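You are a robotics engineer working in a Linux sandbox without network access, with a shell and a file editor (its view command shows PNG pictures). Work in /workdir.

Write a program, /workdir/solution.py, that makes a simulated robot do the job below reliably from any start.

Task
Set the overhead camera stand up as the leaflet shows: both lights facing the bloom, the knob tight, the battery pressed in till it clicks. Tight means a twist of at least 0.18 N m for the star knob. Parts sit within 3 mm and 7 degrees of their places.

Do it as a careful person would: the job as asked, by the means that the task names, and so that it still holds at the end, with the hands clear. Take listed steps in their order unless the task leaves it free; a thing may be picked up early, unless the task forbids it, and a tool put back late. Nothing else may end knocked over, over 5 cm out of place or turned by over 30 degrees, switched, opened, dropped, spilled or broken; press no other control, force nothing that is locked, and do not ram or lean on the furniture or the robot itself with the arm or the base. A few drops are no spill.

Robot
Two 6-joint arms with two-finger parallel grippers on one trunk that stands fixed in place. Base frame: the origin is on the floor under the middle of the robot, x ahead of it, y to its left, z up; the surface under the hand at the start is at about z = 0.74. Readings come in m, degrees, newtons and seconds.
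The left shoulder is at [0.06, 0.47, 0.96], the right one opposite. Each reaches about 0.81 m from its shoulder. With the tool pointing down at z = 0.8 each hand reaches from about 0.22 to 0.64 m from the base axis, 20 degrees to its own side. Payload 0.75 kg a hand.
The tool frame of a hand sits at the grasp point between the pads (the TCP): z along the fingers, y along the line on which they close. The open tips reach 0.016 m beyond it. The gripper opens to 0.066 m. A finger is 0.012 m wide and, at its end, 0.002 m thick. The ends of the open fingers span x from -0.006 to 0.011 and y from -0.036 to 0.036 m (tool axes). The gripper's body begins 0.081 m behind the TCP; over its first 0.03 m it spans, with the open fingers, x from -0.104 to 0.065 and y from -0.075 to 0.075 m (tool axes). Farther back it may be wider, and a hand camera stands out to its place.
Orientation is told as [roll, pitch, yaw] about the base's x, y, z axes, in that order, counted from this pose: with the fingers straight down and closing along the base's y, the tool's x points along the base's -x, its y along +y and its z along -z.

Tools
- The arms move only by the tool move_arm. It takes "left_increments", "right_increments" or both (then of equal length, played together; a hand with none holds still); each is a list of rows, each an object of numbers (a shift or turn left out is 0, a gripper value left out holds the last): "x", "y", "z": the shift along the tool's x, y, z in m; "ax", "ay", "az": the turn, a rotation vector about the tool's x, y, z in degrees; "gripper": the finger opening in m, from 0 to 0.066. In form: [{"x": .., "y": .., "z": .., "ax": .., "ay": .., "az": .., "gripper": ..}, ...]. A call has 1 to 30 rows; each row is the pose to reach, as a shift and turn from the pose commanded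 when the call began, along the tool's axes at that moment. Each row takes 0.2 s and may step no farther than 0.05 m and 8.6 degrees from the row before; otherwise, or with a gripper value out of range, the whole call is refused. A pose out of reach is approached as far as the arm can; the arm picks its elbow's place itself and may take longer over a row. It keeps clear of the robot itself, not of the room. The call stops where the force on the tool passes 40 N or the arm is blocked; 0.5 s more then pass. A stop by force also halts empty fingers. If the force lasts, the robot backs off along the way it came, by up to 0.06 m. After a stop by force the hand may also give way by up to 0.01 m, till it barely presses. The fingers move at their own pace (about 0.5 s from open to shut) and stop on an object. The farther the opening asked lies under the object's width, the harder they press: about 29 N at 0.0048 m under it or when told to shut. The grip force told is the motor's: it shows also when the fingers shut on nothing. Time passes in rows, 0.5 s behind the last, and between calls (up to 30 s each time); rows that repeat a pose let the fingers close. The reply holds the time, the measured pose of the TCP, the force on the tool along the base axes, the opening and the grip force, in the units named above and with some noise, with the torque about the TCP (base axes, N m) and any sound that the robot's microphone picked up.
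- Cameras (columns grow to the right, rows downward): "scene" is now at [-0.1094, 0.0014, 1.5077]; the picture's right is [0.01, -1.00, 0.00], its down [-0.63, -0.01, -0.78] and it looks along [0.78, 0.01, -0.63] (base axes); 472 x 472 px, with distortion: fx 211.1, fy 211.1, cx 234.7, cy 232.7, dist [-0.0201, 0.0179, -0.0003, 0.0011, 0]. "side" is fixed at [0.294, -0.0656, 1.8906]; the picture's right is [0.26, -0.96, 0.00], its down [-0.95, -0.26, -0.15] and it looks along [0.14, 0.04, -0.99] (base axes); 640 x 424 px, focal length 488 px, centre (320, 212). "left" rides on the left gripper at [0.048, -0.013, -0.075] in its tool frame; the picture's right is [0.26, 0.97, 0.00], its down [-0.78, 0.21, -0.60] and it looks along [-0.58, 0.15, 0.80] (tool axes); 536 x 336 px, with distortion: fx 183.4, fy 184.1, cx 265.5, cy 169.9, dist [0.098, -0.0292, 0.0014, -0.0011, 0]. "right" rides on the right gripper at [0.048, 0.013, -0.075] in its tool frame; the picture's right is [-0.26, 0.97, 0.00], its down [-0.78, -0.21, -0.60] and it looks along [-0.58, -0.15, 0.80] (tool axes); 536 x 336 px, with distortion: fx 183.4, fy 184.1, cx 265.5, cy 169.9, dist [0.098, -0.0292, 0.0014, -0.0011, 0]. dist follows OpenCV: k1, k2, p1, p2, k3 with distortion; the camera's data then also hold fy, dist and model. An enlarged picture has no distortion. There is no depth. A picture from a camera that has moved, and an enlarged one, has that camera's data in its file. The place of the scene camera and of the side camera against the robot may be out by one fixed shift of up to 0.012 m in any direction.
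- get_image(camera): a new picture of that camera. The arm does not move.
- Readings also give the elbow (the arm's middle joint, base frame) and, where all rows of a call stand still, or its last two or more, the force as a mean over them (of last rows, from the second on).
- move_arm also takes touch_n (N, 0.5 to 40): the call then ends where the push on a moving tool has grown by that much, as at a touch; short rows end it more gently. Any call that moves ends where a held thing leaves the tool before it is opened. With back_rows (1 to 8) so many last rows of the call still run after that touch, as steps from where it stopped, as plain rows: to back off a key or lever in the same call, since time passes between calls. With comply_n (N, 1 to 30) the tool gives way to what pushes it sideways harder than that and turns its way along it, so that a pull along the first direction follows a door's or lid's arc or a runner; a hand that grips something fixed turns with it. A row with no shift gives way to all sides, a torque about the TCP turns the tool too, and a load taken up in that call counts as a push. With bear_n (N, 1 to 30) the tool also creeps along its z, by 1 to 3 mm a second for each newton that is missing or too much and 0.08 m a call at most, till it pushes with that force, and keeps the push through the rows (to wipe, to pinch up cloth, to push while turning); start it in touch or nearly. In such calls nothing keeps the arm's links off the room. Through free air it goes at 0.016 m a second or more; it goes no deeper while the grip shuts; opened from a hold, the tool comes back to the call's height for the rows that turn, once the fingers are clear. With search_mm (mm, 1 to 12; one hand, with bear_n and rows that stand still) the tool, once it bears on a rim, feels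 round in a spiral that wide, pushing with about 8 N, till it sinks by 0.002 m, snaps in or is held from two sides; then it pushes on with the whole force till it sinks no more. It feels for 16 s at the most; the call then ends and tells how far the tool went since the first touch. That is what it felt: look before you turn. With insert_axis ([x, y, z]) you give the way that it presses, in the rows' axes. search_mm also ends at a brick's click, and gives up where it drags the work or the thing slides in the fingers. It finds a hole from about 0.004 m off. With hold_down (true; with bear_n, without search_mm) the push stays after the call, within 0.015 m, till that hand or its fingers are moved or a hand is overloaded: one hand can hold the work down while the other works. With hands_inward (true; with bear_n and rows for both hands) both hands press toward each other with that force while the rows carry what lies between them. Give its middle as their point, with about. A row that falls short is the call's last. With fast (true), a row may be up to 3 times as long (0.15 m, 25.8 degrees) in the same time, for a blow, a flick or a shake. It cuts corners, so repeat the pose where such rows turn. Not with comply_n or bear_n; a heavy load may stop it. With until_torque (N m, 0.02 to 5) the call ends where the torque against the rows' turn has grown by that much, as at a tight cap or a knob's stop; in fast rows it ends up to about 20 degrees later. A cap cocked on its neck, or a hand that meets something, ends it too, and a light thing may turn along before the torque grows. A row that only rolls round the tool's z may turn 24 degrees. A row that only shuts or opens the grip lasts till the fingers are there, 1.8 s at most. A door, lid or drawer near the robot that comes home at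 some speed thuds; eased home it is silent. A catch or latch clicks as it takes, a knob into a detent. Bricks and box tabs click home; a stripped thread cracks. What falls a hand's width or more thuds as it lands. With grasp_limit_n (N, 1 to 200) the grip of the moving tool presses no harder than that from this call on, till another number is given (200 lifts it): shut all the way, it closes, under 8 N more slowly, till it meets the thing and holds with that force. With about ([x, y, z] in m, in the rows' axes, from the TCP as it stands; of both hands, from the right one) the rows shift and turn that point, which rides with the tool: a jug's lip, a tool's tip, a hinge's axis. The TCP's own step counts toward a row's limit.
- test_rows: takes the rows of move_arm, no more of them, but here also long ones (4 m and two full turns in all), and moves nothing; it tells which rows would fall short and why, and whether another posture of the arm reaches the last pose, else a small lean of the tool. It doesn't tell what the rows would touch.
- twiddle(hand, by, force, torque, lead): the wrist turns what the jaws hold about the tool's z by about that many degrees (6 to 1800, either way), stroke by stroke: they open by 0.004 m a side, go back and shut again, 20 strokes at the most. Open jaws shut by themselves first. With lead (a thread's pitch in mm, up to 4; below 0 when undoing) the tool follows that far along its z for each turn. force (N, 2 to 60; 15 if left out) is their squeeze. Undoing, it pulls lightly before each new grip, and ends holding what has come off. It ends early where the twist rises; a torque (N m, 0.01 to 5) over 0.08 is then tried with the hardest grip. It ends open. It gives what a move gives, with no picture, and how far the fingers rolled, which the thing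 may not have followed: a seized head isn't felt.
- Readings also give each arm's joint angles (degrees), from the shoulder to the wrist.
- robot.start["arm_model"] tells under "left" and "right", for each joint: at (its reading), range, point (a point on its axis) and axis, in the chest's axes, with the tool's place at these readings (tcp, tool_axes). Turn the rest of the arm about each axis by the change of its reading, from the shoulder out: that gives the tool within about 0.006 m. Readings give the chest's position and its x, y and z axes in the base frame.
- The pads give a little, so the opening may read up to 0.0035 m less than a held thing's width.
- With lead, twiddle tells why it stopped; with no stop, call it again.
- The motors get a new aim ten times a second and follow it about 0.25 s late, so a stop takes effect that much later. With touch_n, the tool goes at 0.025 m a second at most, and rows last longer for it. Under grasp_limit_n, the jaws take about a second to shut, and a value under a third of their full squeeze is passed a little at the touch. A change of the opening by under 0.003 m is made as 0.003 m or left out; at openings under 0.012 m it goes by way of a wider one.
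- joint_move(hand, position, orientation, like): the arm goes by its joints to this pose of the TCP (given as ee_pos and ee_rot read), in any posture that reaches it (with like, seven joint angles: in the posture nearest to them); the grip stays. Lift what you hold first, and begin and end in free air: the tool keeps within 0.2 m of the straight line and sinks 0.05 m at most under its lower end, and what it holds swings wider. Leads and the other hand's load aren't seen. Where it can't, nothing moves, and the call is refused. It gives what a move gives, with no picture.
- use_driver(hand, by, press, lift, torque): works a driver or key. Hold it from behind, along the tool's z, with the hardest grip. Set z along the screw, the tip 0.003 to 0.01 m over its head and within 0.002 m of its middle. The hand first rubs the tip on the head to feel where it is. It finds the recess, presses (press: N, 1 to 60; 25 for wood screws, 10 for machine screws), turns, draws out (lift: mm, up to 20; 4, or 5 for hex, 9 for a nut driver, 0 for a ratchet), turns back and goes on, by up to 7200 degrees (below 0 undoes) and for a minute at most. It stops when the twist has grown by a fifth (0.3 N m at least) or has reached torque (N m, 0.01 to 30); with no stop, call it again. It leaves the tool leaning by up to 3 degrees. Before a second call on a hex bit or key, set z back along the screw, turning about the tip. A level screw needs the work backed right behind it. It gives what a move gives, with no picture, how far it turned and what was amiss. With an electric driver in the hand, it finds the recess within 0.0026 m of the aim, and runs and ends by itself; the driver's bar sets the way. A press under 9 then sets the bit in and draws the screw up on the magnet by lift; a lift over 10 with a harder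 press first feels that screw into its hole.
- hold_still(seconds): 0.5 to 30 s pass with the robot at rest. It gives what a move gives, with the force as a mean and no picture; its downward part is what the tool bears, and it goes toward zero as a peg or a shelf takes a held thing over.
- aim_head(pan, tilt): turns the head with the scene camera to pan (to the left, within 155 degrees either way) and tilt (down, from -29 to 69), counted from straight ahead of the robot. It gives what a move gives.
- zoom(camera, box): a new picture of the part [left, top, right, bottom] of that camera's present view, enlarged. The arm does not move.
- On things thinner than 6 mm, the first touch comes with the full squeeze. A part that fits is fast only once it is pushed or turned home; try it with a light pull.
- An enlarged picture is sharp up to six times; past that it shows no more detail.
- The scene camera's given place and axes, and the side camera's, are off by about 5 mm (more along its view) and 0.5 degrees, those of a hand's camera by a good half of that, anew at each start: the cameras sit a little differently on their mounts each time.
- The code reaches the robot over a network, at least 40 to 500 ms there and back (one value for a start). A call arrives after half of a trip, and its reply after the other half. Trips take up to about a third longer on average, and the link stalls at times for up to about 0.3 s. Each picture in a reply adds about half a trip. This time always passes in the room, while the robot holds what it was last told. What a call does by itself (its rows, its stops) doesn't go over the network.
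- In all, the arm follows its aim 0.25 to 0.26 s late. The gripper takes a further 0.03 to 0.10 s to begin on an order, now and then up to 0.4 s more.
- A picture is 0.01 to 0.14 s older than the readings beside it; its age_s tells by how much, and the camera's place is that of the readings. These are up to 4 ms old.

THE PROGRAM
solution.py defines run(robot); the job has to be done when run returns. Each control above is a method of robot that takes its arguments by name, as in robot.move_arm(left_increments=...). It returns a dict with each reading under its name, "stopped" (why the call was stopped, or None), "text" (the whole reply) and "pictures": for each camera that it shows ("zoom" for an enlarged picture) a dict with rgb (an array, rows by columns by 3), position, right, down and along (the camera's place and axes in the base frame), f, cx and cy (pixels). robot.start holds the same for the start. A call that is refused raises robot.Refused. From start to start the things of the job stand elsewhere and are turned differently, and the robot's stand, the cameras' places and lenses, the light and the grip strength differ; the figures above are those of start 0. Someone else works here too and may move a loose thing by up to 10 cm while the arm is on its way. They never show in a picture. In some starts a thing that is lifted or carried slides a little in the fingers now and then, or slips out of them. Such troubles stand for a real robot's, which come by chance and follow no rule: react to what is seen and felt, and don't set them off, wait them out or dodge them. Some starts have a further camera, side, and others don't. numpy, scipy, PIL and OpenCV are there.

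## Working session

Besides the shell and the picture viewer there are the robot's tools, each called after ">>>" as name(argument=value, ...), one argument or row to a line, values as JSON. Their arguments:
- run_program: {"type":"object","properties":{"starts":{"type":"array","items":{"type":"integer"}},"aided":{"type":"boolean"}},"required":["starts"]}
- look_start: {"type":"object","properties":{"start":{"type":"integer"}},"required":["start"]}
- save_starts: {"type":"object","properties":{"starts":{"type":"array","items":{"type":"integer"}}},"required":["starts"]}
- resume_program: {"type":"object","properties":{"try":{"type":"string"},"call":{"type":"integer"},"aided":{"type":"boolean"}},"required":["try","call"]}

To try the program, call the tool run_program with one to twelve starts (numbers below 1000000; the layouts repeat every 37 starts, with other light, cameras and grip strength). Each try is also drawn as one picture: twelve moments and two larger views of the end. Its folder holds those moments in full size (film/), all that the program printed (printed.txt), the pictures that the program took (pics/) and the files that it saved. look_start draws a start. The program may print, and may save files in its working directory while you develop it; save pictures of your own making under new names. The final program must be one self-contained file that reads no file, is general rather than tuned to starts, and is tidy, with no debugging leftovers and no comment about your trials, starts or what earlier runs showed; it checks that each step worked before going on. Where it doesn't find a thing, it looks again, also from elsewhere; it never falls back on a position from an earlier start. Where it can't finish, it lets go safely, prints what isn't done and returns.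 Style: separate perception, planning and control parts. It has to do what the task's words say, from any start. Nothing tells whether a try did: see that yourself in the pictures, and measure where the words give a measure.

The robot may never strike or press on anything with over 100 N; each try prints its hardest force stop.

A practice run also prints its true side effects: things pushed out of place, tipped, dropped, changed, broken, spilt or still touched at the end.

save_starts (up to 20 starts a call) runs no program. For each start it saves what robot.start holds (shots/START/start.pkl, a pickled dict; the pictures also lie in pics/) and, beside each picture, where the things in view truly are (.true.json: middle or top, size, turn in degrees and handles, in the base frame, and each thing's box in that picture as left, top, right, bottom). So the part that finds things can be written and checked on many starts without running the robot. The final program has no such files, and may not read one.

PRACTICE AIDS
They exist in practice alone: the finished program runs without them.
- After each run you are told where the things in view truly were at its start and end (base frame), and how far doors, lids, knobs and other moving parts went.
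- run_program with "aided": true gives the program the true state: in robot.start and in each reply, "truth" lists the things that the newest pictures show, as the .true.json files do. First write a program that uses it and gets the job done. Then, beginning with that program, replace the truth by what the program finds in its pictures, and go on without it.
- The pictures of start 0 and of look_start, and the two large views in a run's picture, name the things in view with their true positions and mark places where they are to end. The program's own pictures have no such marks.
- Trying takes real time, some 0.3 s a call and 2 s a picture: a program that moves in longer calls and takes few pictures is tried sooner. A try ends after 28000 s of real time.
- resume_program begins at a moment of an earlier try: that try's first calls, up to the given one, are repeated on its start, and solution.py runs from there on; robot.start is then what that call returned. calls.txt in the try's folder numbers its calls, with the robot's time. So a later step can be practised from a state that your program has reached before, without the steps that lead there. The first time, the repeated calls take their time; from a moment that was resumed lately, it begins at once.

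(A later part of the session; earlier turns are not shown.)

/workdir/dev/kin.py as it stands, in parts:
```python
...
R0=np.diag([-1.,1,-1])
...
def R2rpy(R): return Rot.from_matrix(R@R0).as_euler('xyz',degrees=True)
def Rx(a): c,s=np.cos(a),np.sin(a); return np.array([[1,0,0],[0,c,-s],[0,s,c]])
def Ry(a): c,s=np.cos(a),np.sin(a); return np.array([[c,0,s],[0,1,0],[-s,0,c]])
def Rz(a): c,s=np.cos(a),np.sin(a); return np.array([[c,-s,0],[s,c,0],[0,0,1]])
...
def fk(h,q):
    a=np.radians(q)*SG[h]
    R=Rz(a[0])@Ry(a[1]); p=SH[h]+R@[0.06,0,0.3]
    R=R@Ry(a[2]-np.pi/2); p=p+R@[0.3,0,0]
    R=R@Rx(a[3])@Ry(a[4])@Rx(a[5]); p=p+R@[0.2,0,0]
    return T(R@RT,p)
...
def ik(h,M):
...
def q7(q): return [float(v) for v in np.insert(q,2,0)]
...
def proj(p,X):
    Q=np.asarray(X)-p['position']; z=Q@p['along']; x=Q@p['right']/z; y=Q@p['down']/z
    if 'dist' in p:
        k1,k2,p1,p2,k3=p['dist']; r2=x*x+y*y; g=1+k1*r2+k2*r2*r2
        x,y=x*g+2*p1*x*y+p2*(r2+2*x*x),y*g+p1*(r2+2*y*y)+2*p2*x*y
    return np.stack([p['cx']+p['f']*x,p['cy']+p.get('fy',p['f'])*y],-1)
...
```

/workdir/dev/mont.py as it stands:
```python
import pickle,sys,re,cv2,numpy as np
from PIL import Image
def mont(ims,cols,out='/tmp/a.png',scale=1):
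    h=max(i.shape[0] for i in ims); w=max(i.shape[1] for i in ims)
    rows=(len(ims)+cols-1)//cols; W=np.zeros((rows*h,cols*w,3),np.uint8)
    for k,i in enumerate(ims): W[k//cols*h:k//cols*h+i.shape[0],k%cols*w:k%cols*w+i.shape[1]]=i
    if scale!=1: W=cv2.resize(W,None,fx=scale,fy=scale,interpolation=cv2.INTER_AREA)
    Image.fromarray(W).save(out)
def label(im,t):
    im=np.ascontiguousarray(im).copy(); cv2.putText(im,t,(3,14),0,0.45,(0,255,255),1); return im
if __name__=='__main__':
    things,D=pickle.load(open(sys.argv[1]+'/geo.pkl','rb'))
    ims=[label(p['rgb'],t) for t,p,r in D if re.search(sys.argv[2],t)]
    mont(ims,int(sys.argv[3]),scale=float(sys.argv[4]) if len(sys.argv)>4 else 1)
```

View /tmp/a.png

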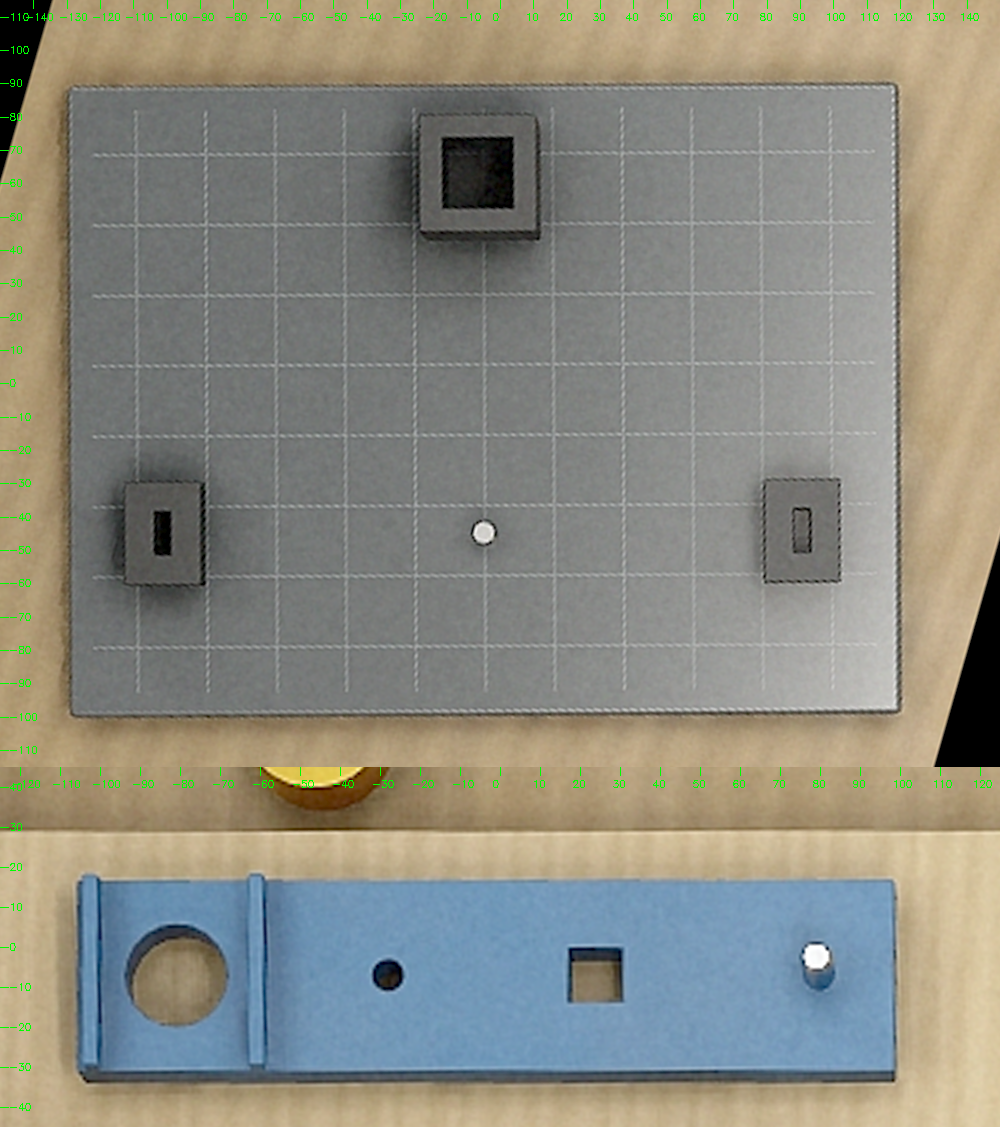

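View /tmp/b.png

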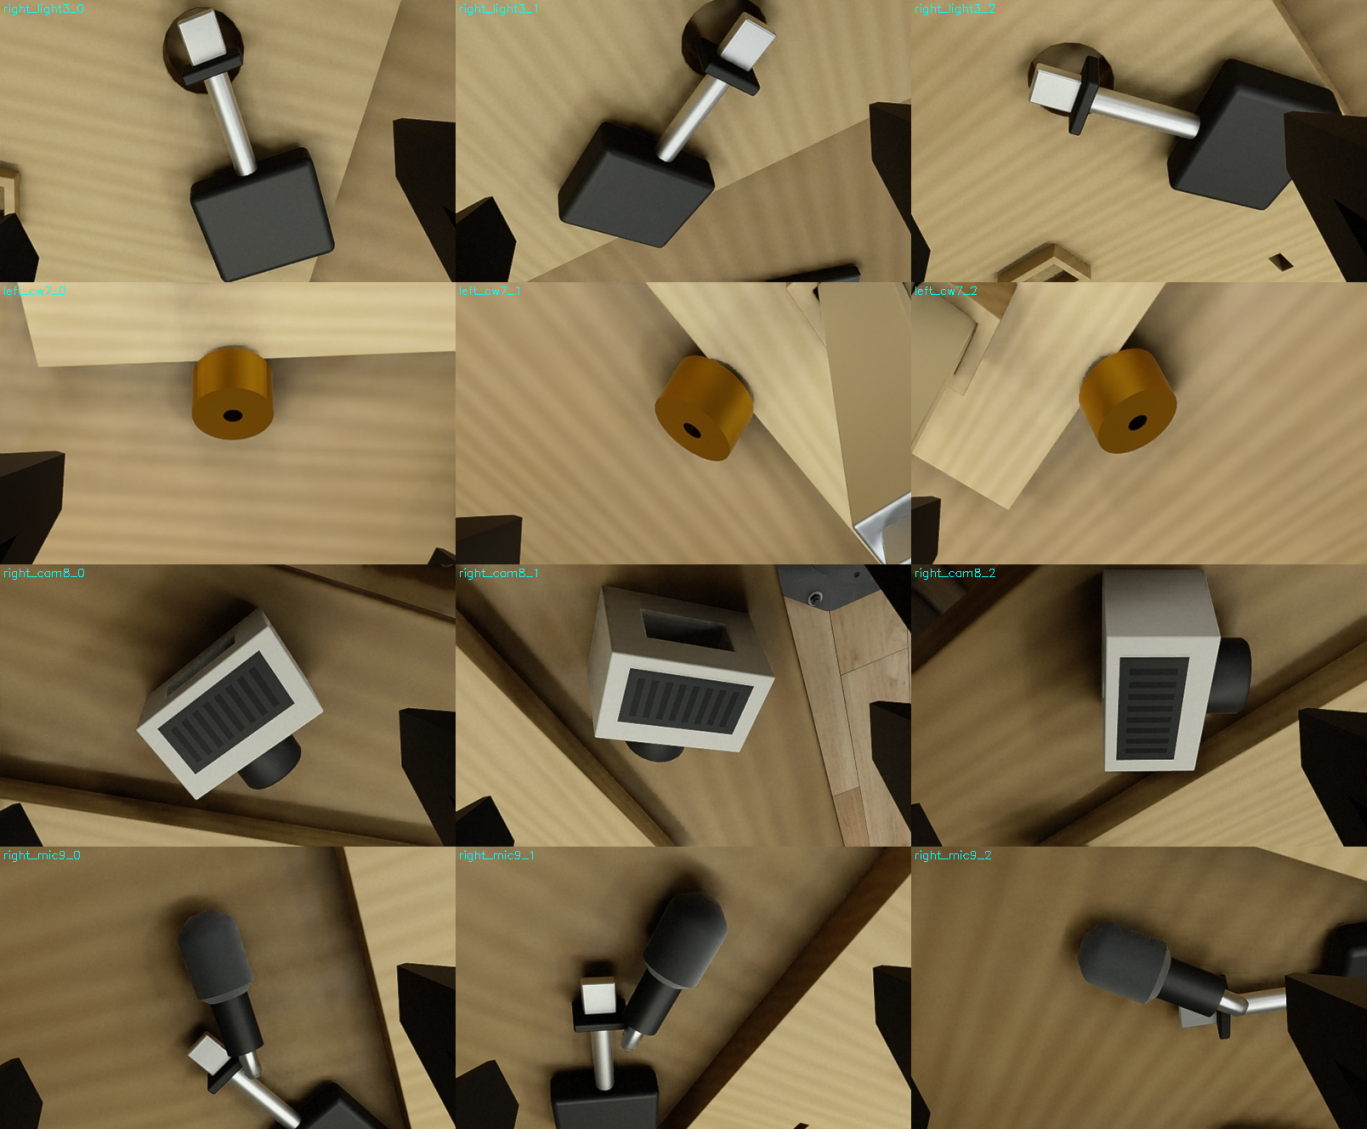

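```bash
mkdir -p /workdir/src; cd /workdir; cat > src/a_geometry.py <<'EOF'
"""Sets up the overhead camera stand: finds every part, turns it upright if need be, and fits it in the leaflet's order."""
import itertools
from dataclasses import dataclass, field

import cv2
import numpy as np
from scipy.spatial import ConvexHull
from scipy.spatial.transform import Rotation

# ======================================================================================================================
# Geometry: poses are 4 x 4 matrices, lengths are metres
# ======================================================================================================================

MM = 0.001
DEG = np.pi / 180
EX, EY, EZ = np.eye(3)
inv = np.linalg.inv
norm = np.linalg.norm


def unit(v):
    return v / np.maximum(norm(v, axis=-1, keepdims=True), 1e-12)


def rot(vector):
    return cv2.Rodrigues(np.asarray(vector, float))[0]


def rotvec(R):
    return Rotation.from_matrix(R[:3, :3]).as_rotvec()


def rx(a):
    c, s = np.cos(a), np.sin(a)
    return np.array([[1, 0, 0], [0, c, -s], [0, s, c]])


def ry(a):
    c, s = np.cos(a), np.sin(a)
    return np.array([[c, 0, s], [0, 1, 0], [-s, 0, c]])


def rz(a):
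    c, s = np.cos(a), np.sin(a)
    return np.array([[c, -s, 0], [s, c, 0], [0, 0, 1]])


def frame(R=None, p=(0, 0, 0)):
    T = np.eye(4)
    if R is not None:
        T[:3, :3] = R
    T[:3, 3] = p
    return T


def apply(T, points):
    return points @ T[:3, :3].T + T[:3, 3]


def moved(T, shift):
    return frame(T[:3, :3], T[:3, 3] + shift)


def nudged(T, step):
    """T shifted by step[:3] and turned about its own origin by step[3:], both along the outer axes."""
    return frame(rot(step[3:]) @ T[:3, :3], T[:3, 3] + step[:3])


def offset(A, B):
    """The step that nudges A onto B."""
    return np.r_[B[:3, 3] - A[:3, 3], rotvec(B[:3, :3] @ A[:3, :3].T)]


def swing(a, b):
    """The least rotation that takes direction a to direction b."""
    axis = np.cross(a, b)
    if norm(axis) < 1e-9 and a @ b < 0:
        return rot(np.pi * unit(np.cross(a, EX if abs(a[0]) < 0.9 else EY)))
    return rot(unit(axis) * np.arctan2(norm(axis), a @ b))


def angle(a, b):
    return np.arctan2(norm(np.cross(a, b)), a @ b)


def heading(T):
    return np.arctan2(T[1, 0] - T[0, 1], T[0, 0] + T[1, 1])


def wrap(a, period=2 * np.pi):
    return (a + period / 2) % period - period / 2
EOF
cat > src/b_shapes.py <<'EOF'


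# ======================================================================================================================
# Shapes: the kit as convex solids and the lines that show on them (dimensions in mm)
# ======================================================================================================================

class Solid:
    """A convex body with one colour."""

    def __init__(self, corners, colour):
        self.corners, self.colour = np.asarray(corners, float), colour
        self.hull = ConvexHull(self.corners)
        planes = self.hull.equations
        self.planes = planes[np.unique(planes.round(6), axis=0, return_index=True)[1]]
        self.middle = (self.corners.min(0) + self.corners.max(0)) / 2
        self.radius = norm(self.corners - self.middle, axis=1).max()

    def distance(self, points):
        """Negative inside; outside, never more than the true distance."""
        return (points @ self.planes[:, :3].T + self.planes[:, 3]).max(-1)

    def hides(self, eye, points, slack):
        """Which of the points cannot be seen from the eye, with the solid shrunk by the slack."""
        at_eye = self.planes[:, :3] @ eye + self.planes[:, 3] + slack
        at_point = points @ self.planes[:, :3].T + self.planes[:, 3] + slack
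        rate = at_point - at_eye
        crossing = -at_eye / np.where(np.abs(rate) < 1e-12, 1e-12, rate)
        enter = np.where(rate < 0, crossing, 0).max(1)
        leave = np.where(rate >= 0, crossing, 1).min(1)
        return np.maximum(enter, 0) < np.minimum(leave, 1)


class Shape:
    """A rigid thing: solids, sharp edges, round flanks whose outline depends on the view, and coloured patches."""

    def __init__(self, spacing=2.0):
        self.spacing = spacing * MM
        self.solids, self.flanks, self.patches = [], [], []
        self.edge_points, self.edge_tangents = np.zeros((0, 3)), np.zeros((0, 3))

    def _edge(self, points, tangents):
        self.edge_points = np.vstack([self.edge_points, points])
        self.edge_tangents = np.vstack([self.edge_tangents, np.broadcast_to(tangents, points.shape)])
        return self

    def _fractions(self, length, least):
        count = max(least, int(round(length / self.spacing)))
        return (np.arange(count)[:, None] + 0.5) / count

    def line(self, a, b):
        a, b = np.array(a) * MM, np.array(b) * MM
        return self._edge(a + self._fractions(norm(b - a), 2) * (b - a), unit(b - a))

    def loop(self, corners):
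        for a, b in zip(corners, np.roll(corners, -1, axis=0)):
            self.line(a, b)
        return self

    def rectangle(self, size, z, at=(0, 0)):
        signs = ((1, 1), (-1, 1), (-1, -1), (1, -1))
        return self.loop([(at[0] + i * size[0] / 2, at[1] + j * size[1] / 2, z) for i, j in signs])

    def circle(self, diameter, z, at=(0, 0)):
        a = 2 * np.pi * self._fractions(np.pi * diameter * MM, 12)
        out = np.hstack([np.cos(a), np.sin(a), 0 * a])
        return self._edge((out * diameter / 2 + (*at, z)) * MM, np.cross(EZ, out))

    def prism(self, outline, heights, colour, foot=True):
        low, high = ([(x, y, z) for x, y in outline] for z in heights)
        self.solids.append(Solid(np.array(low + high) * MM, colour))
        for a, b in zip(low, high):
            self.line(a, b)
        return self.loop(high).loop(low) if foot else self.loop(high)

    def box(self, size, heights, colour, at=(0, 0), foot=True):
        signs = ((1, 1), (-1, 1), (-1, -1), (1, -1))
        return self.prism([(at[0] + i * size[0] / 2, at[1] + j * size[1] / 2) for i, j in signs], heights, colour, foot)

    def turned(self, profile, colour, at=(0, 0), rims=(0, -1)):
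        """A convex body of revolution about z from (diameter, z) pairs; rims says which of them show as circles."""
        a = np.arange(20) * np.pi / 10
        self.solids.append(Solid([np.array([at[0] + d / 2 * np.cos(t), at[1] + d / 2 * np.sin(t), z]) * MM
                                  for d, z in profile for t in a], colour))
        for (d0, z0), (d1, z1) in zip(profile, profile[1:]):
            self.flanks.append(np.array([*at, d0 / 2, z0, d1 / 2, z1]) * MM)
        for i in rims:
            self.circle(*profile[i], at)
        return self

    def cylinder(self, diameter, heights, colour, at=(0, 0), rims=(0, -1)):
        return self.turned([(diameter, z) for z in heights], colour, at, rims)

    def soft_box(self, size, heights, radius, colour):
        """A box with rounded edges: only its outline is sharp."""
        half = np.array([size[0] / 2, size[1] / 2, (heights[1] - heights[0]) / 2]) - radius
        middle = np.array([0, 0, np.mean(heights)])
        signs = np.array(list(itertools.product((-1, 1), repeat=3)))
        bulges = np.vstack([np.eye(3), unit(1 - np.eye(3))])
        self.solids.append(Solid([(middle + s * (half + radius * b)) * MM for s in signs for b in bulges], colour))
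        self.soft = (middle * MM, half * MM, radius * MM)
        return self

    def patch(self, low, high, colour):
        """The surface within this box has a colour of its own."""
        self.patches.append((np.array(low) * MM, np.array(high) * MM, colour))
        return self

    soft = None

    def edges(self, eye):
        """Points and directions of all lines that may show from the eye (given in the shape's frame)."""
        points, tangents = [self.edge_points], [self.edge_tangents]
        for x, y, r0, z0, r1, z1 in self.flanks:
            away = np.hypot(eye[0] - x, eye[1] - y)
            cosine = (r0 + (r1 - r0) * (eye[2] - z0) / (z1 - z0)) / max(away, 1e-9)
            for side in (-1, 1) if abs(cosine) < 1 else ():
                a = np.arctan2(eye[1] - y, eye[0] - x) + side * np.arccos(cosine)
                low, high = (np.array([x + r * np.cos(a), y + r * np.sin(a), z]) for r, z in ((r0, z0), (r1, z1)))
                points.append(low + self._fractions(norm(high - low), 1) * (high - low))
                tangents.append(np.broadcast_to(unit(high - low), points[-1].shape))
        if self.soft:
            middle, half, radius = self.soft
            for axis, i, j in itertools.product(range(3), (-1, 1), (-1, 1)):
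                along, corner = np.eye(3)[axis], np.roll([0, i, j], axis)
                centre = middle + corner * half
                out = unit(np.cross(along, eye - centre))
                out = out * np.sign(out @ corner)
                if (out * corner).min() >= 0:
                    points.append(centre + radius * out + (2 * self._fractions(2 * half[axis], 2) - 1) * half * along)
                    tangents.append(np.broadcast_to(along, points[-1].shape))
        return np.vstack(points), np.vstack(tangents)

    def hides(self, eye, points, slack=0.15 * MM):
        hidden = np.zeros(len(points), bool)
        rays = points - eye
        lengths = np.maximum((rays * rays).sum(1), 1e-12)
        for solid in self.solids:
            reach = np.clip(rays @ (solid.middle - eye) / lengths, 0, 1)
            near = ~hidden & (norm(eye + reach[:, None] * rays - solid.middle, axis=1) < solid.radius)
            if near.any():
                hidden[near] = solid.hides(eye, points[near], slack)
        return hidden

    def distance(self, points):
        return np.min([solid.distance(points) for solid in self.solids], axis=0)

    def finish(self, samples=500):
        """Spreads sample points, with normals, areas and colours, evenly over the outer surface."""
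        self.corners = np.vstack([solid.corners for solid in self.solids])
        self.corners = self.corners[ConvexHull(self.corners).vertices]
        self.middle = (self.corners.min(0) + self.corners.max(0)) / 2
        self.radius = norm(self.corners - self.middle, axis=1).max()
        faces = np.vstack([solid.corners[solid.hull.simplices] for solid in self.solids])
        normals = np.vstack([solid.hull.equations[:, :3] for solid in self.solids])
        colours = np.concatenate([[solid.colour] * len(solid.hull.simplices) for solid in self.solids]).astype(object)
        areas = np.cumsum(norm(np.cross(faces[:, 1] - faces[:, 0], faces[:, 2] - faces[:, 0]), axis=1)) / 2
        index = np.arange(samples) + 0.5
        face = np.searchsorted(areas, index / samples * areas[-1])
        weights = np.outer(index, (0.7548776662, 0.5698402910)) % 1
        weights = np.where(weights.sum(1, keepdims=True) > 1, 1 - weights, weights)
        points = faces[face, 0] + np.einsum('nk,nkd->nd', weights, faces[face, 1:] - faces[face, :1])
        normals, colours = normals[face], colours[face]
        for low, high, colour in self.patches:
            colours[((points >= low - 1e-5) & (points <= high + 1e-5)).all(1)] = colour
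        outer = self.distance(points + 0.2 * MM * normals) > 0
        self.skin, self.skin_normals, self.skin_colours = points[outer], normals[outer], colours[outer]
        self.skin_area = areas[-1] / samples
        return self
EOF
cat > dev/param_models.py <<'EOF'
# parametric kit for dimension fitting; frames: z=0 at the bottom of the bounding box
def P_base(p):
    s=Shape(4).box((p['L'],p['W']),(0,p['t']),'plate',foot=False)
    s.spacing=2*MM
    s.box((p['so'],p['so']),(p['t'],p['sh']),'dark',(0,p['sy']),foot=False).rectangle((p['si'],p['si']),p['sh'],(0,p['sy']))
    for k in (-1,1):
        s.box((p['lw'],p['ll']),(p['t'],p['lh']),'dark',(k*p['lx'],p['ly']),foot=False).rectangle((p['slw'],p['sll']),p['lh'],(k*p['lx'],p['ly']))
    s.cylinder(p['pd'],(p['t'],p['ph']),'steel',(0,p['py']),rims=(1,))
    s.spacing=8*MM
    for i in range(-5,6): s.line((i*p['gx'],-86,p['t']),(i*p['gx'],86,p['t'])) if 0 else None
    return s
D_base=dict(L=250,W=190,t=10,so=36,sh=45,sy=65,si=21.5,lw=23,ll=31,lh=26,lx=96,ly=-40,slw=5.3,sll=13.3,pd=8,ph=17,py=-40)
def P_boom(p):
    s=Shape(3).box((p['W'],p['L']),(0,p['t']),'blue'); s.spacing=2*MM
    for k in (-1,1): s.box((p['W'],p['rw']),(p['t'],p['rh']),'blue',(0,p['cy']+k*p['ro']),foot=False)
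    s.circle(p['cd'],p['t'],(0,p['cy'])).circle(p['md'],p['t'],(0,p['my'])).rectangle((p['sq'],p['sq']),p['t'],(0,p['sy']))
    s.cylinder(p['pd'],(p['t'],p['ph']),'steel',(0,p['py']),rims=(1,))
    return s
D_boom=dict(W=48,L=205,t=12,rw=4,rh=18,cy=-77.5,ro=20.7,cd=25.5,md=7.5,my=-25,sq=13.5,sy=27.5,pd=7,ph=28,py=82.5)
def P_light(p):
    s=Shape(1.5).box((p['tt'],p['tw']),(0,p['th']),'steel').box((p['ct'],p['cw']),(p['th'],p['ch']),'dark').cylinder(p['sd'],(p['ch'],p['hb']),'steel',rims=())
    s.soft_box((p['ht'],p['hw']),(p['hb'],p['H']),p['r'],'dark')
    x=p['ht']/2+p['px']; s.loop([(x,-p['pw']/2,p['p0']),(x,p['pw']/2,p['p0']),(x,p['pw']/2,p['p1']),(x,-p['pw']/2,p['p1'])])
    return s
D_light=dict(tt=4,tw=12,th=14,ct=14,cw=20,ch=18,sd=7,hb=54,H=94,ht=16,hw=46,r=2.5,px=0.0,pw=40,p0=57,p1=91)
def P_cam(p):
    s=Shape().box((p['L'],p['W']),(p['b'],p['H']),'white').cylinder(p['ld'],(0,p['b']),'dark',(p['lx'],0)).rectangle((p['bl'],p['bw']),p['H'])
    y=-p['W']/2; s.loop([(-p['vw']/2,y,p['v0']),(p['vw']/2,y,p['v0']),(p['vw']/2,y,p['v1']),(-p['vw']/2,y,p['v1'])])
    return s
D_cam=dict(L=52,W=36,b=10,H=46,ld=23,lx=0,bl=29,bw=15,vw=40,v0=16,v1=40)
def P_bat(p): return Shape(1.5).box((p['L'],p['W']),(0,p['c']),'teal').box((p['L'],p['W']),(p['c'],p['H']),'dark',foot=False)
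D_bat=dict(L=28,W=14,c=25,H=31)
def P_mic(p): return Shape(1.5).turned([(p['d0'],0),(p['pd'],p['z0']),(p['pd'],p['ph'])],'steel',rims=(0,)).cylinder(p['bd'],(p['ph'],p['bh']),'dark',rims=(0,)).turned([(p['f0'],p['bh']),(p['fd'],p['f1']),(p['fd'],p['f2']),(p['f3d'],p['f3']),(p['f4d'],p['H'])],'dark',rims=(0,-1))
D_mic=dict(d0=4,z0=2,pd=6,ph=10,bd=13,bh=32,f0=17,fd=21,f1=34,f2=52,f3d=17,f3=57,f4d=8,H=60)
def P_cw(p): return Shape().cylinder(p['d'],(0,p['H']),'brass').circle(p['h'],0).circle(p['h'],p['H'])
D_cw=dict(d=36,H=20,h=8.5)
def P_plinth(p): return Shape(3).cylinder(p['d'],(0,p['H']),'white').circle(p['h'],p['H'])
D_plinth=dict(d=56,H=20,h=5.5)
def P_knob(p):
    a=np.arange(6)*np.pi/3+p['a']*DEG
    return Shape(1.5).cylinder(p['d'],(0,p['h']),'red').prism([(p['R']*np.cos(t),p['R']*np.sin(t)) for t in a],(p['h'],p['H']),'red')
D_knob=dict(d=22,h=14,H=27,R=16,a=0)
def P_col(p): return Shape(3).box((p['w'],p['w']),(0,p['h']),'mirror').box((p['s'],p['s']),(p['h'],p['sh']),'steel',foot=False).cylinder(p['d'],(p['sh'],p['H']),'steel',rims=(1,))
D_col=dict(w=20,h=150,s=12,sh=160,d=6,H=175)
EOF
cat > src/d_vision.py <<'EOF'


# ======================================================================================================================
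# Perception: fitting shapes to the edges in pictures
# ======================================================================================================================

class View:
    """An undistorted picture and the pose of the camera that took it."""

    def __init__(self, rgb, f, cx, cy, pose):
        self.rgb, self.f, self.centre, self.pose = rgb, f, np.array([cx, cy]) - 0.5, pose
        self.size = np.array(rgb.shape[1::-1])
        self.smooth = cv2.GaussianBlur(np.sqrt(rgb.astype(np.float32) + 12) * 16, (0, 0), 0.8)
        self.blockers = []
        self.colours = None

    @classmethod
    def of(cls, picture):
        axes = np.stack([picture['right'], picture['down'], picture['along']], 1)
        pose = frame(Rotation.from_matrix(axes).as_matrix(), picture['position'])
        return cls(picture['rgb'], picture['f'], picture['cx'], picture['cy'], pose)

    @property
    def eye(self):
        return self.pose[:3, 3]

    def local(self, points):
        return (points - self.eye) @ self.pose[:3, :3]

    def project(self, points):
        p = self.local(points)
        return self.centre + self.f * p[..., :2] / np.maximum(p[..., 2:], 1e-3)

    def ray(self, pixels):
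        flat = (np.asarray(pixels, float) - self.centre) / self.f
        return np.concatenate([flat, np.ones_like(flat[..., :1])], -1) @ self.pose[:3, :3].T

    def on_level(self, pixels, z):
        ray = self.ray(pixels)
        return self.eye + ray * ((z - self.eye[2]) / np.minimum(ray[..., 2], -1e-6))[..., None]

    def inside(self, pixels, margin=0):
        return ((pixels >= margin) & (pixels <= self.size - 1 - margin)).all(-1)

    def hidden(self, points, others):
        """Which points are covered by the (shape, pose) pairs in others or by what rides with the camera."""
        hidden = np.zeros(len(points), bool)
        for shape, pose in list(others) + [(shape, self.pose @ pose) for shape, pose in self.blockers]:
            back = inv(pose)
            hidden[~hidden] = shape.hides(apply(back, self.eye), apply(back, points[~hidden]))
        return hidden


class EdgeMatch:
    """The visible edges of a shape in one view, each with the steps in colour found across it within some reach."""

    def __init__(self, view, shape, pose, others, reach):
        self.view = view
        points, tangents = shape.edges(apply(inv(pose), view.eye))
        world = apply(pose, points)
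        pixels = view.project(world)
        along = view.project(world + tangents @ pose[:3, :3].T * 1e-4) - pixels
        depth = view.local(world)[:, 2]
        keep = view.inside(pixels, 3) & (depth > 0.02) & (norm(along, axis=1) * depth > 0.25e-4 * view.f)
        keep[keep] = ~view.hidden(world[keep], [(shape, pose)] + list(others))
        self.points, self.pixels, along = points[keep], pixels[keep], unit(along[keep])
        self.across = along @ [[0, 1], [-1, 0]]
        self.steps, self.strengths = np.zeros((2, len(self.points), 1))
        if len(self.points):
            self._search(along, int(np.ceil(reach)))

    def _search(self, along, reach, candidates=4):
        places = np.arange(-reach - 2, reach + 3)
        profile = 0
        for side in (-2, 0, 2):
            grid = (self.pixels + side * along)[:, None] + places[:, None] * self.across[:, None]
            profile = profile + cv2.remap(self.view.smooth, grid.astype(np.float32), None, cv2.INTER_LINEAR,
                                          borderMode=cv2.BORDER_REPLICATE) / 3
        change = (profile[:, 2:] - profile[:, :-2]) / 2
        grey = change.mean(2)
        slope = np.sqrt(grey ** 2 + 3 * ((change - grey[..., None]) ** 2).sum(2))
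        left, mid, right = slope[:, :-2], slope[:, 1:-1], slope[:, 2:]
        peaks = np.where((mid > left) & (mid >= right), mid, 0)
        fine = places[2:-2] + np.clip((right - left) / (2 * np.maximum(2 * mid - left - right, 1e-6)), -0.5, 0.5)
        best = np.argsort(-peaks, axis=1)[:, :candidates]
        self.steps = np.take_along_axis(fine, best, 1)
        self.strengths = np.clip((np.take_along_axis(peaks, best, 1) - 1.2) / 5, 0, 1)

    def residuals(self, pose, width):
        """Distances in pixels to the likeliest step for each edge point, and how far each is to be trusted."""
        now = ((self.view.project(apply(pose, self.points)) - self.pixels) * self.across).sum(1)
        errors = self.steps - now[:, None]
        trust = self.strengths * np.exp(-0.5 * (errors / width) ** 2)
        best = trust.argmax(1)[:, None]
        return np.take_along_axis(errors, best, 1)[:, 0], np.take_along_axis(trust, best, 1)[:, 0]

    def jacobian(self, pose):
        """How the edge points move across their edges as the pose is nudged."""
        world = apply(pose, self.points)
        p = self.view.local(world)
        gradient = np.c_[self.across, -(self.across * p[:, :2]).sum(1) / p[:, 2]] * self.view.f / p[:, 2:]
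        gradient = gradient @ self.view.pose[:3, :3].T
        return np.c_[gradient, np.cross(world - pose[:3, 3], gradient)]


@dataclass
class Fit:
    pose: np.ndarray
    support: float = 0.0
    count: int = 0
    information: np.ndarray = field(default_factory=lambda: np.zeros((6, 6)))


def spread(shift, turn):
    """The information matrix of a pose known to within these standard deviations."""
    return np.diag(1 / np.r_[np.broadcast_to(shift, 3), np.broadcast_to(turn, 3)] ** 2)


def fit_edges(views, shape, pose, others=(), widths=(6, 3, 1.5), prior=None, anchor=None):
    """Pulls a shape onto the edges in the views; prior is the information with which the anchor pose holds it back."""
    anchor = pose if anchor is None else anchor
    prior = spread(20 * MM, 20 * DEG) if prior is None else prior
    for width in widths:
        matches = [m for m in (EdgeMatch(view, shape, pose, others, 2.5 * width) for view in views) if len(m.points)]
        if not matches:
            return Fit(pose)
        for _ in range(5):
            information, pull, trusts = np.zeros((6, 6)), prior @ offset(pose, anchor), []
            for match in matches:
                errors, trust = match.residuals(pose, width)
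                J = match.jacobian(pose)
                weighted = J.T * trust / (1 + width) ** 2
                information, pull = information + weighted @ J, pull + weighted @ errors
                trusts.append(trust)
            pose = nudged(pose, np.linalg.solve(information + prior, pull))
    trusts = np.concatenate(trusts)
    return Fit(pose, trusts.mean(), len(trusts), information)
EOF
cat > dev/core.py <<'EOF'
import glob,sys
sys.path.insert(0,'/workdir/dev')
for _f in sorted(glob.glob('/workdir/src/[a-z]_*.py')): exec(compile(open(_f).read(),_f,'exec'))
import pickle
from mont import mont,label
from kin import short
def draw(view,items,im=None,col=(0,255,0),others=()):
    im=(255*(view.rgb/255.)**0.7).astype('u1') if im is None else im
    for shape,pose in items:
        m=EdgeMatch(view,shape,pose,others,3)
        for u,v in m.pixels: cv2.circle(im,(int(round(u*16)),int(round(v*16))),10,col,-1,cv2.LINE_AA,4)
    return im
EOF
cat > dev/fitdims.py <<'EOF'
from core import *
import re
exec(open('/workdir/dev/param_models.py').read())
def cands(t,H):
    c=np.array(t['centre']); out=[]; y=t['yaw']*DEG; k=t['tilt']*DEG
    if t['tilt']==0: Rs=[rz(y)]
    else: Rs=[rz(y)@f(s*k) for f in (rx,ry) for s in (1,-1)]+[rz(y+a)@ry(k)@rz(b) for a in np.arange(8)*np.pi/4 for b in np.arange(4)*np.pi/2]
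    return [frame(R,c-R@[0,0,H/2*MM]) for R in Rs]
def best_fit(v,s,poses):
    best=None
    for P in poses:
        # slide in image for a good start
        m=EdgeMatch(v,s,P,(),2)
        if len(m.points)<20: continue
        g=v.smooth; gx=cv2.Sobel(g,-1,1,0)/8; gy=cv2.Sobel(g,-1,0,1)/8
        if not hasattr(v,'G'):
            v.G=[cv2.GaussianBlur(np.minimum(norm(gx*np.cos(a)+gy*np.sin(a),axis=2),12).astype('f4'),(0,0),2) for a in np.arange(8)*np.pi/8]; v.G=np.array(v.G); v.G-=v.G.mean(0)
        b=np.round(np.arctan2(m.across[:,1],m.across[:,0])/(np.pi/8)).astype(int)%8
        d=np.array(list(itertools.product(range(-75,76,3),repeat=2)))
        uv=np.clip(np.round(m.pixels[None]+d[:,None]).astype(int),0,v.size-1)
        sc=v.G[b[None],uv[...,1],uv[...,0]].mean(1); k=sc.argmax()
        Rr=swing(unit(v.ray(m.pixels.mean(0))),unit(v.ray(m.pixels.mean(0)+d[k])))
        P2=frame(None,v.eye)@frame(Rr)@frame(None,-v.eye)@P
        if best is None: best=[]
        best.append((sc[k],P2))
    if not best: return None
    best.sort(key=lambda a:-a[0])
    return max((fit_edges([v],s,P,widths=(8,5,3,2,1.5)) for _,P in best[:4]),key=lambda f:f.support)
def run(kind,runs,fixed,show=6):
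    F=globals()['P_'+kind]; p=dict(globals()['D_'+kind]); s=F(p); obs=[]
    H=max(c[2] for so in s.solids for c in so.corners)/MM
    for r in runs:
        things,D=pickle.load(open(r+'/geo.pkl','rb')); Th=dict(things)
        for tag,pic,rd in D:
            m=re.match(r'(left|right|side|scene)_(%s\d+)'%kind,tag)
            if not m: continue
            v=View.of(pic); t=Th[m[2]]
            t2=[x for x in rd.get('truth',[]) if x['name']==t['name']]
            if t2: t=min(t2,key=lambda x:norm(np.array(x['centre'])-t['centre']))
            f=best_fit(v,s,cands(t,H))
            if f and f.support>0.35: obs.append([tag,v,f.pose,t,rd,f.support])
    free=[k for k in p if k not in fixed]
    for it,w in enumerate((3,3,2,2,1.5,1.5,1.2)):
        s=F(p); A=np.eye(len(free))*0.3; b=np.zeros(len(free))
        S2=[F({**p,k:p[k]+1e-3}) for k in free]
        for o in obs:
            v=o[1]; f=fit_edges([v],s,o[2],widths=(w,)); o[2]=f.pose; o[5]=f.support
            m=EdgeMatch(v,s,f.pose,(),2.5*w); e,tr=m.residuals(f.pose,w); J=m.jacobian(f.pose)
            eye=apply(inv(f.pose),v.eye); p0,_=s.edges(eye)
            idx=[np.argmin(norm(p0-q,axis=1)) for q in m.points]; K=[]
            for s2 in S2:
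                p1,_=s2.edges(eye)
                K.append(np.zeros(len(idx)) if len(p1)!=len(p0) else ((v.project(apply(f.pose,p1[idx]))-m.pixels)*m.across).sum(1)/1e-3)
            K=np.array(K).T; K[np.abs(K)>50]=0; W=tr
            K2=K-J@np.linalg.solve((J.T*W)@J+np.eye(6)*1,(J.T*W)@K)
            A+=(K2.T*W)@K2; b+=(K2.T*W)@e
        d=np.linalg.solve(A,b)
        for k,x in zip(free,d): p[k]+=x
    sd=np.sqrt(np.diag(inv(A)))
    print(kind,len(obs),'views, support %.2f:'%np.mean([o[5] for o in obs]),' '.join(f'{k}={p[k]:.2f}'+('?' if x>0.25 else '') for k,x in zip(free,sd)))
    return F(p),obs
if __name__=='__main__':
    runs=sorted(glob.glob('/workdir/runs/*/geo.pkl')); runs=[r[:-8] for r in runs]
    FX=dict(base='L W',boom='L',light='H',cam='L',bat='L',mic='H',cw='H',plinth='d',knob='H a',col='w h')
    ims=[]; ALL={}
    for k in sys.argv[1:]:
        s,obs=run(k,runs,FX[k].split())
        hs=sorted([o for o in obs if o[0][0] in 'lr'],key=lambda o:-o[5])
        ALL[k]=[(o[0],o[1].pose,o[2],o[3],o[4],o[5]) for o in obs]
        ims+=[label(draw(o[1],[(s,o[2])]),o[0]+' %.2f'%o[5]) for o in hs[:1]]
    mont(ims,3,scale=0.9); pickle.dump(ALL,open('/tmp/obs.pkl','wb'))
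EOF
cd dev; time python3 fitdims.py base boom light cam bat mic cw plinth knob col
```

```text
base 9 views, support 0.91: t=10.00? so=34.52 sh=45.00? sy=65.48 si=20.94 lw=23.00? ll=30.72 lh=26.24 lx=96.00? ly=-40.25 slw=5.12 sll=13.16 pd=5.38 ph=15.49 py=-40.37
boom 10 views, support 0.92: W=47.90 t=11.28 rw=3.65 rh=17.18 cy=-77.63 ro=20.83 cd=24.83 md=6.62 my=-24.44 sq=13.07 sy=27.63 pd=7.37 ph=26.34 py=83.71
light 18 views, support 0.76: tt=3.49 tw=11.18 th=13.90 ct=13.35 cw=19.43 ch=17.52 sd=7.90 hb=53.84 ht=16.45 hw=46.24 r=3.62 px=0.03 pw=40.52 p0=56.74 p1=91.15
cam 10 views, support 0.77: W=36.04 b=11.11 H=45.86 ld=23.87? lx=0.07 bl=29.00? bw=14.84 vw=40.39 v0=12.99 v1=40.80
bat 10 views, support 0.93: W=13.59 c=24.66 H=31.19
mic 10 views, support 0.81: d0=5.25 z0=2.61? pd=6.79 ph=10.11 bd=13.91 bh=32.01 f0=18.52 fd=21.34 f1=33.87 f2=53.30 f3d=17.18? f3=56.68 f4d=7.38?
cw 10 views, support 0.90: d=36.21 h=7.82
plinth 10 views, support 0.95: H=20.03 h=5.03
knob 10 views, support 0.66: d=24.27? h=13.26? R=16.86?
col 10 views, support 0.76: s=12.54 sh=161.32 d=6.12 H=173.96
real	0m55.855s
user	0m53.741s
sys	0m0.864s
```

View /tmp/a.png

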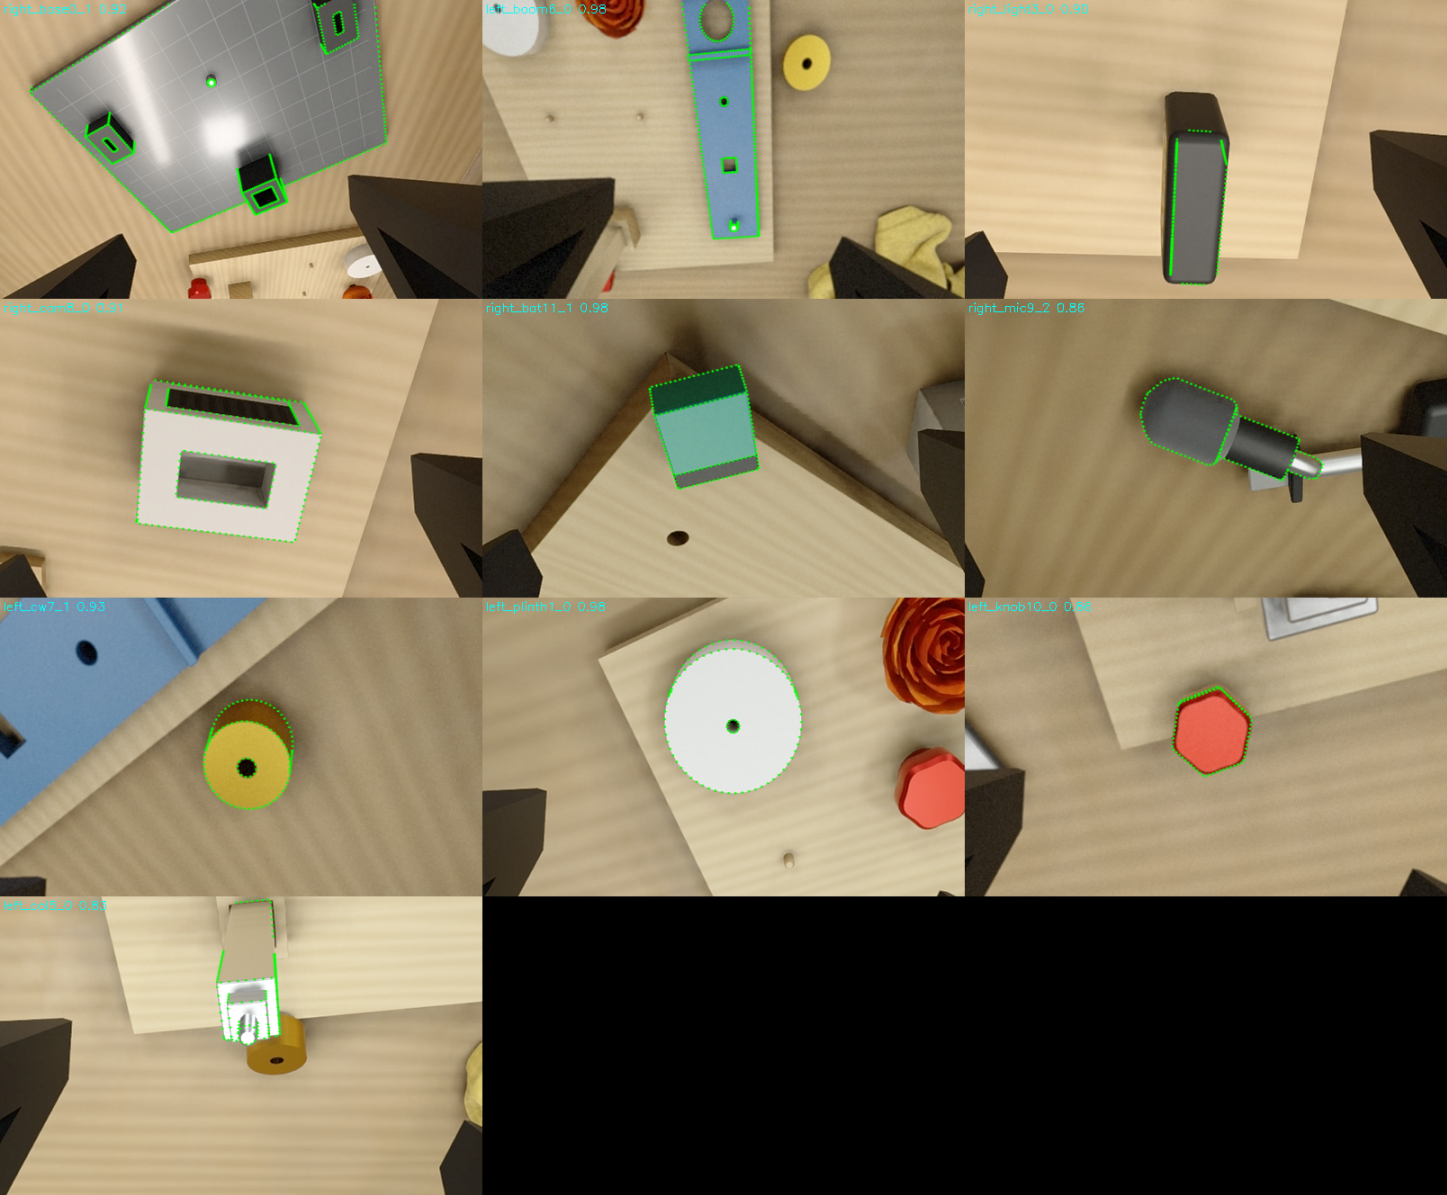

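```bash
cd /workdir; cat > dev/rec.py <<'EOF'
import pickle
class Rec:
    def __init__(s,robot):
        s.r=robot; s.start=robot.start; s.Refused=robot.Refused; s.log=[]; s.tag=None; s.last=robot.start
    def __getattr__(s,name):
        f=getattr(s.r,name)
        def call(**k):
            r=f(**k)
            if 'left_ee_pos' in r: s.last=r
            s.log.append((name,k,s.tag,{a:b for a,b in r.items() if a!='truth'})); return r
        return call
    def save(s,extra=None): pickle.dump((extra,s.log),open('log.pkl','wb'))
EOF
cat > solution.py <<'EOF'
import sys; sys.path.insert(0,'/workdir/dev')
from kin import *
from rec import Rec
def run(robot):
    robot=Rec(robot); rng=np.random.default_rng(1)
    base=[t for t in robot.start['truth'] if 'base' in t['name']][0]; c=np.array(base['centre'])
    park={'left':[0.25,0.55,1.15],'right':[0.25,-0.5,1.15]}
    for h in park: robot.joint_move(hand=h,position=park[h],orientation=[0,0,0])
    for h in park:
        C=robot.start['pictures'][h]; C0=np.linalg.inv(pose(robot.start,h))@T(np.stack([C['right'],C['down'],C['along']],1),C['position'])
        def shot(tag,M):
            W=M@C0; p=dict(C,position=W[:3,3],right=W[:3,0],down=W[:3,1],along=W[:3,2])
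            u,v=proj(p,c); k=2.0; w,hh=536/k/2,336/k/2; u=np.clip(u,w,536-w); v=np.clip(v,hh,336-hh)
            robot.tag=(h,tag); robot.zoom(camera=h,box=[u-w,v-hh,u+w,v+hh]); robot.tag=None
        n=0
        while n<22:
            R=Rz(rng.uniform(-3,3))@Ry(rng.uniform(-1.1,0.9))@Rx(rng.uniform(-.4,.4))@R0
            p=c-R@np.array([rng.uniform(-0.08,0.0),rng.uniform(-.05,.05),rng.uniform(0.2,0.3)])
            qs=ik(h,T(R,p))
            if p[2]<0.97 or not qs or p[0]>0.6: continue
            q=qs[0]
            if abs(q[4])<15: continue
            try: robot.joint_move(hand=h,position=list(p),orientation=list(R2rpy(R)),like=q7(q))
            except robot.Refused as e: continue
            n+=1; robot.hold_still(seconds=0.5); shot('pose%d'%n,T(R,p))
            if n in (3,9):
                cur=T(R,p); qq=q.copy()
                for j in range(6):
                    for sgn in (1,-1):
                        for d in (sgn*4,-sgn*4):
                            qq[j]+=d; M=fk(h,qq); D=np.linalg.inv(cur)@M; cur=M; rv=Rot.from_matrix(D[:3,:3]).as_rotvec(degrees=True)
                            robot.tag=('cmd',h,qq.copy())
                            robot.move_arm(**{h+'_increments':[dict(zip(('x','y','z','ax','ay','az'),[float(x*f) for x in np.r_[D[:3,3],rv]])) for f in (.5,1,1)]})
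                        shot(f'back{n}_{j}_{sgn}',cur)
        robot.joint_move(hand=h,position=park[h],orientation=[0,0,0])
    robot.save(base)
EOF
```

```text
(no output)
```

>>> run_program(
  starts=[9,18,55],
  aided=true,
)

```text
start 9: the program ran to its end; ended at 287 s after 280 calls; force stops 0; side effects: none; picture: runs/007_start9/film.png
truly, at the start (base frame, m): camera stand base middle [0.409, 0.078, 0.762], turned 176.0 degrees; turntable plinth middle [0.311, 0.321, 0.768], turned -88.0 degrees; sample bloom middle [0.307, 0.406, 0.769], turned -88.0 degrees; mini panel light middle [0.505, -0.169, 0.791], turned -88.0 degrees; mini panel light middle [0.44, -0.415, 0.748], turned 143.0 degrees; square column middle [0.489, 0.363, 0.845], turned -88.0 degrees; boom arm middle [0.402, 0.48, 0.772], turned -88.0 degrees; counterweight middle [0.441, 0.295, 0.768], turned -40.0 degrees; cube camera middle [0.334, -0.414, 0.763], turned 174.0 degrees; microphone middle [0.389, -0.124, 0.769], turned -89.0 degrees; star knob middle [0.409, 0.541, 0.753], turned 109.0 degrees; camera battery middle [0.494, -0.333, 0.765], turned 39.0 degrees; stand parts board middle [0.407, 0.4, 0.764], turned -88.0 degrees; camera gear board middle [0.437, -0.232, 0.753], turned -88.0 degrees
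truly, at the end (base frame, m): camera stand base middle [0.409, 0.078, 0.762], turned 176.0 degrees; turntable plinth middle [0.311, 0.321, 0.768], turned -88.0 degrees; sample bloom middle [0.307, 0.406, 0.769], turned -88.0 degrees; mini panel light middle [0.505, -0.169, 0.791], turned -88.0 degrees; mini panel light middle [0.44, -0.415, 0.748], turned 143.0 degrees; square column middle [0.489, 0.363, 0.845], turned -88.0 degrees; boom arm middle [0.402, 0.48, 0.772], turned -88.0 degrees; counterweight middle [0.441, 0.295, 0.768], turned -40.0 degrees; cube camera middle [0.334, -0.414, 0.763], turned 174.0 degrees; microphone middle [0.389, -0.124, 0.769], turned -89.0 degrees; star knob middle [0.409, 0.541, 0.753], turned 109.0 degrees; camera battery middle [0.494, -0.333, 0.765], turned 39.0 degrees

start 18: the program ran to its end; ended at 315 s after 280 calls; force stops 0; side effects: none; picture: runs/007_start18/film.png
truly, at the start (base frame, m): camera stand base middle [0.442, 0.006, 0.762], turned -102.0 degrees; turntable plinth middle [0.303, 0.228, 0.768], turned -88.0 degrees; sample bloom middle [0.3, 0.313, 0.769], turned -88.0 degrees; mini panel light middle [0.484, -0.452, 0.748], turned -151.0 degrees; mini panel light middle [0.217, -0.208, 0.787], turned -134.0 degrees; square column middle [0.482, 0.269, 0.845], turned -88.0 degrees; boom arm middle [0.395, 0.386, 0.772], turned -88.0 degrees; counterweight middle [0.378, 0.231, 0.768], turned -88.0 degrees; cube camera middle [0.37, -0.277, 0.767], turned -80.0 degrees; microphone middle [0.381, -0.402, 0.777], turned -80.0 degrees; star knob middle [0.403, 0.291, 0.771], turned -72.0 degrees; camera battery middle [0.333, -0.5, 0.747], turned -85.0 degrees; camera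 gear board middle [0.443, -0.321, 0.753], turned -80.0 degrees; stand parts board middle [0.4, 0.307, 0.764], turned -88.0 degrees
truly, at the end (base frame, m): camera stand base middle [0.442, 0.006, 0.762], turned -102.0 degrees; turntable plinth middle [0.303, 0.228, 0.768], turned -88.0 degrees; sample bloom middle [0.3, 0.313, 0.769], turned -88.0 degrees; mini panel light middle [0.484, -0.452, 0.748], turned -151.0 degrees; mini panel light middle [0.217, -0.208, 0.787], turned -134.0 degrees; square column middle [0.482, 0.269, 0.845], turned -88.0 degrees; boom arm middle [0.395, 0.386, 0.772], turned -88.0 degrees; counterweight middle [0.378, 0.231, 0.768], turned -88.0 degrees; cube camera middle [0.37, -0.277, 0.767], turned -80.0 degrees; microphone middle [0.381, -0.402, 0.777], turned -80.0 degrees; star knob middle [0.403, 0.291, 0.771], turned -72.0 degrees; camera battery middle [0.333, -0.5, 0.747], turned -85.0 degrees

start 55: the program ran to its end; ended at 301 s after 280 calls; force stops 0; side effects: none; picture: runs/007_start55/film.png
truly, at the start (base frame, m): camera stand base middle [0.442, 0.006, 0.762], turned -102.0 degrees; turntable plinth middle [0.303, 0.228, 0.768], turned -88.0 degrees; sample bloom middle [0.3, 0.313, 0.769], turned -88.0 degrees; mini panel light middle [0.484, -0.452, 0.748], turned -151.0 degrees; mini panel light middle [0.217, -0.208, 0.787], turned -134.0 degrees; square column middle [0.482, 0.269, 0.845], turned -88.0 degrees; boom arm middle [0.395, 0.386, 0.772], turned -88.0 degrees; counterweight middle [0.378, 0.231, 0.768], turned -88.0 degrees; cube camera middle [0.37, -0.278, 0.767], turned -80.0 degrees; microphone middle [0.381, -0.403, 0.777], turned -80.0 degrees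; star knob middle [0.403, 0.29, 0.771], turned -72.0 degrees; camera battery middle [0.333, -0.5, 0.747], turned -85.0 degrees; camera gear board middle [0.443, -0.321, 0.753], turned -80.0 degrees; stand parts board middle [0.4, 0.306, 0.764], turned -88.0 degrees
truly, at the end (base frame, m): camera stand base middle [0.442, 0.006, 0.762], turned -102.0 degrees; turntable plinth middle [0.303, 0.228, 0.768], turned -88.0 degrees; sample bloom middle [0.3, 0.313, 0.769], turned -88.0 degrees; mini panel light middle [0.484, -0.452, 0.748], turned -151.0 degrees; mini panel light middle [0.217, -0.208, 0.787], turned -134.0 degrees; square column middle [0.482, 0.269, 0.845], turned -88.0 degrees; boom arm middle [0.395, 0.386, 0.772], turned -88.0 degrees; counterweight middle [0.378, 0.231, 0.768], turned -88.0 degrees; cube camera middle [0.37, -0.278, 0.767], turned -80.0 degrees; microphone middle [0.381, -0.403, 0.777], turned -80.0 degrees; star knob middle [0.403, 0.29, 0.771], turned -72.0 degrees; camera battery middle [0.333, -0.5, 0.747], turned -85.0 degrees
```

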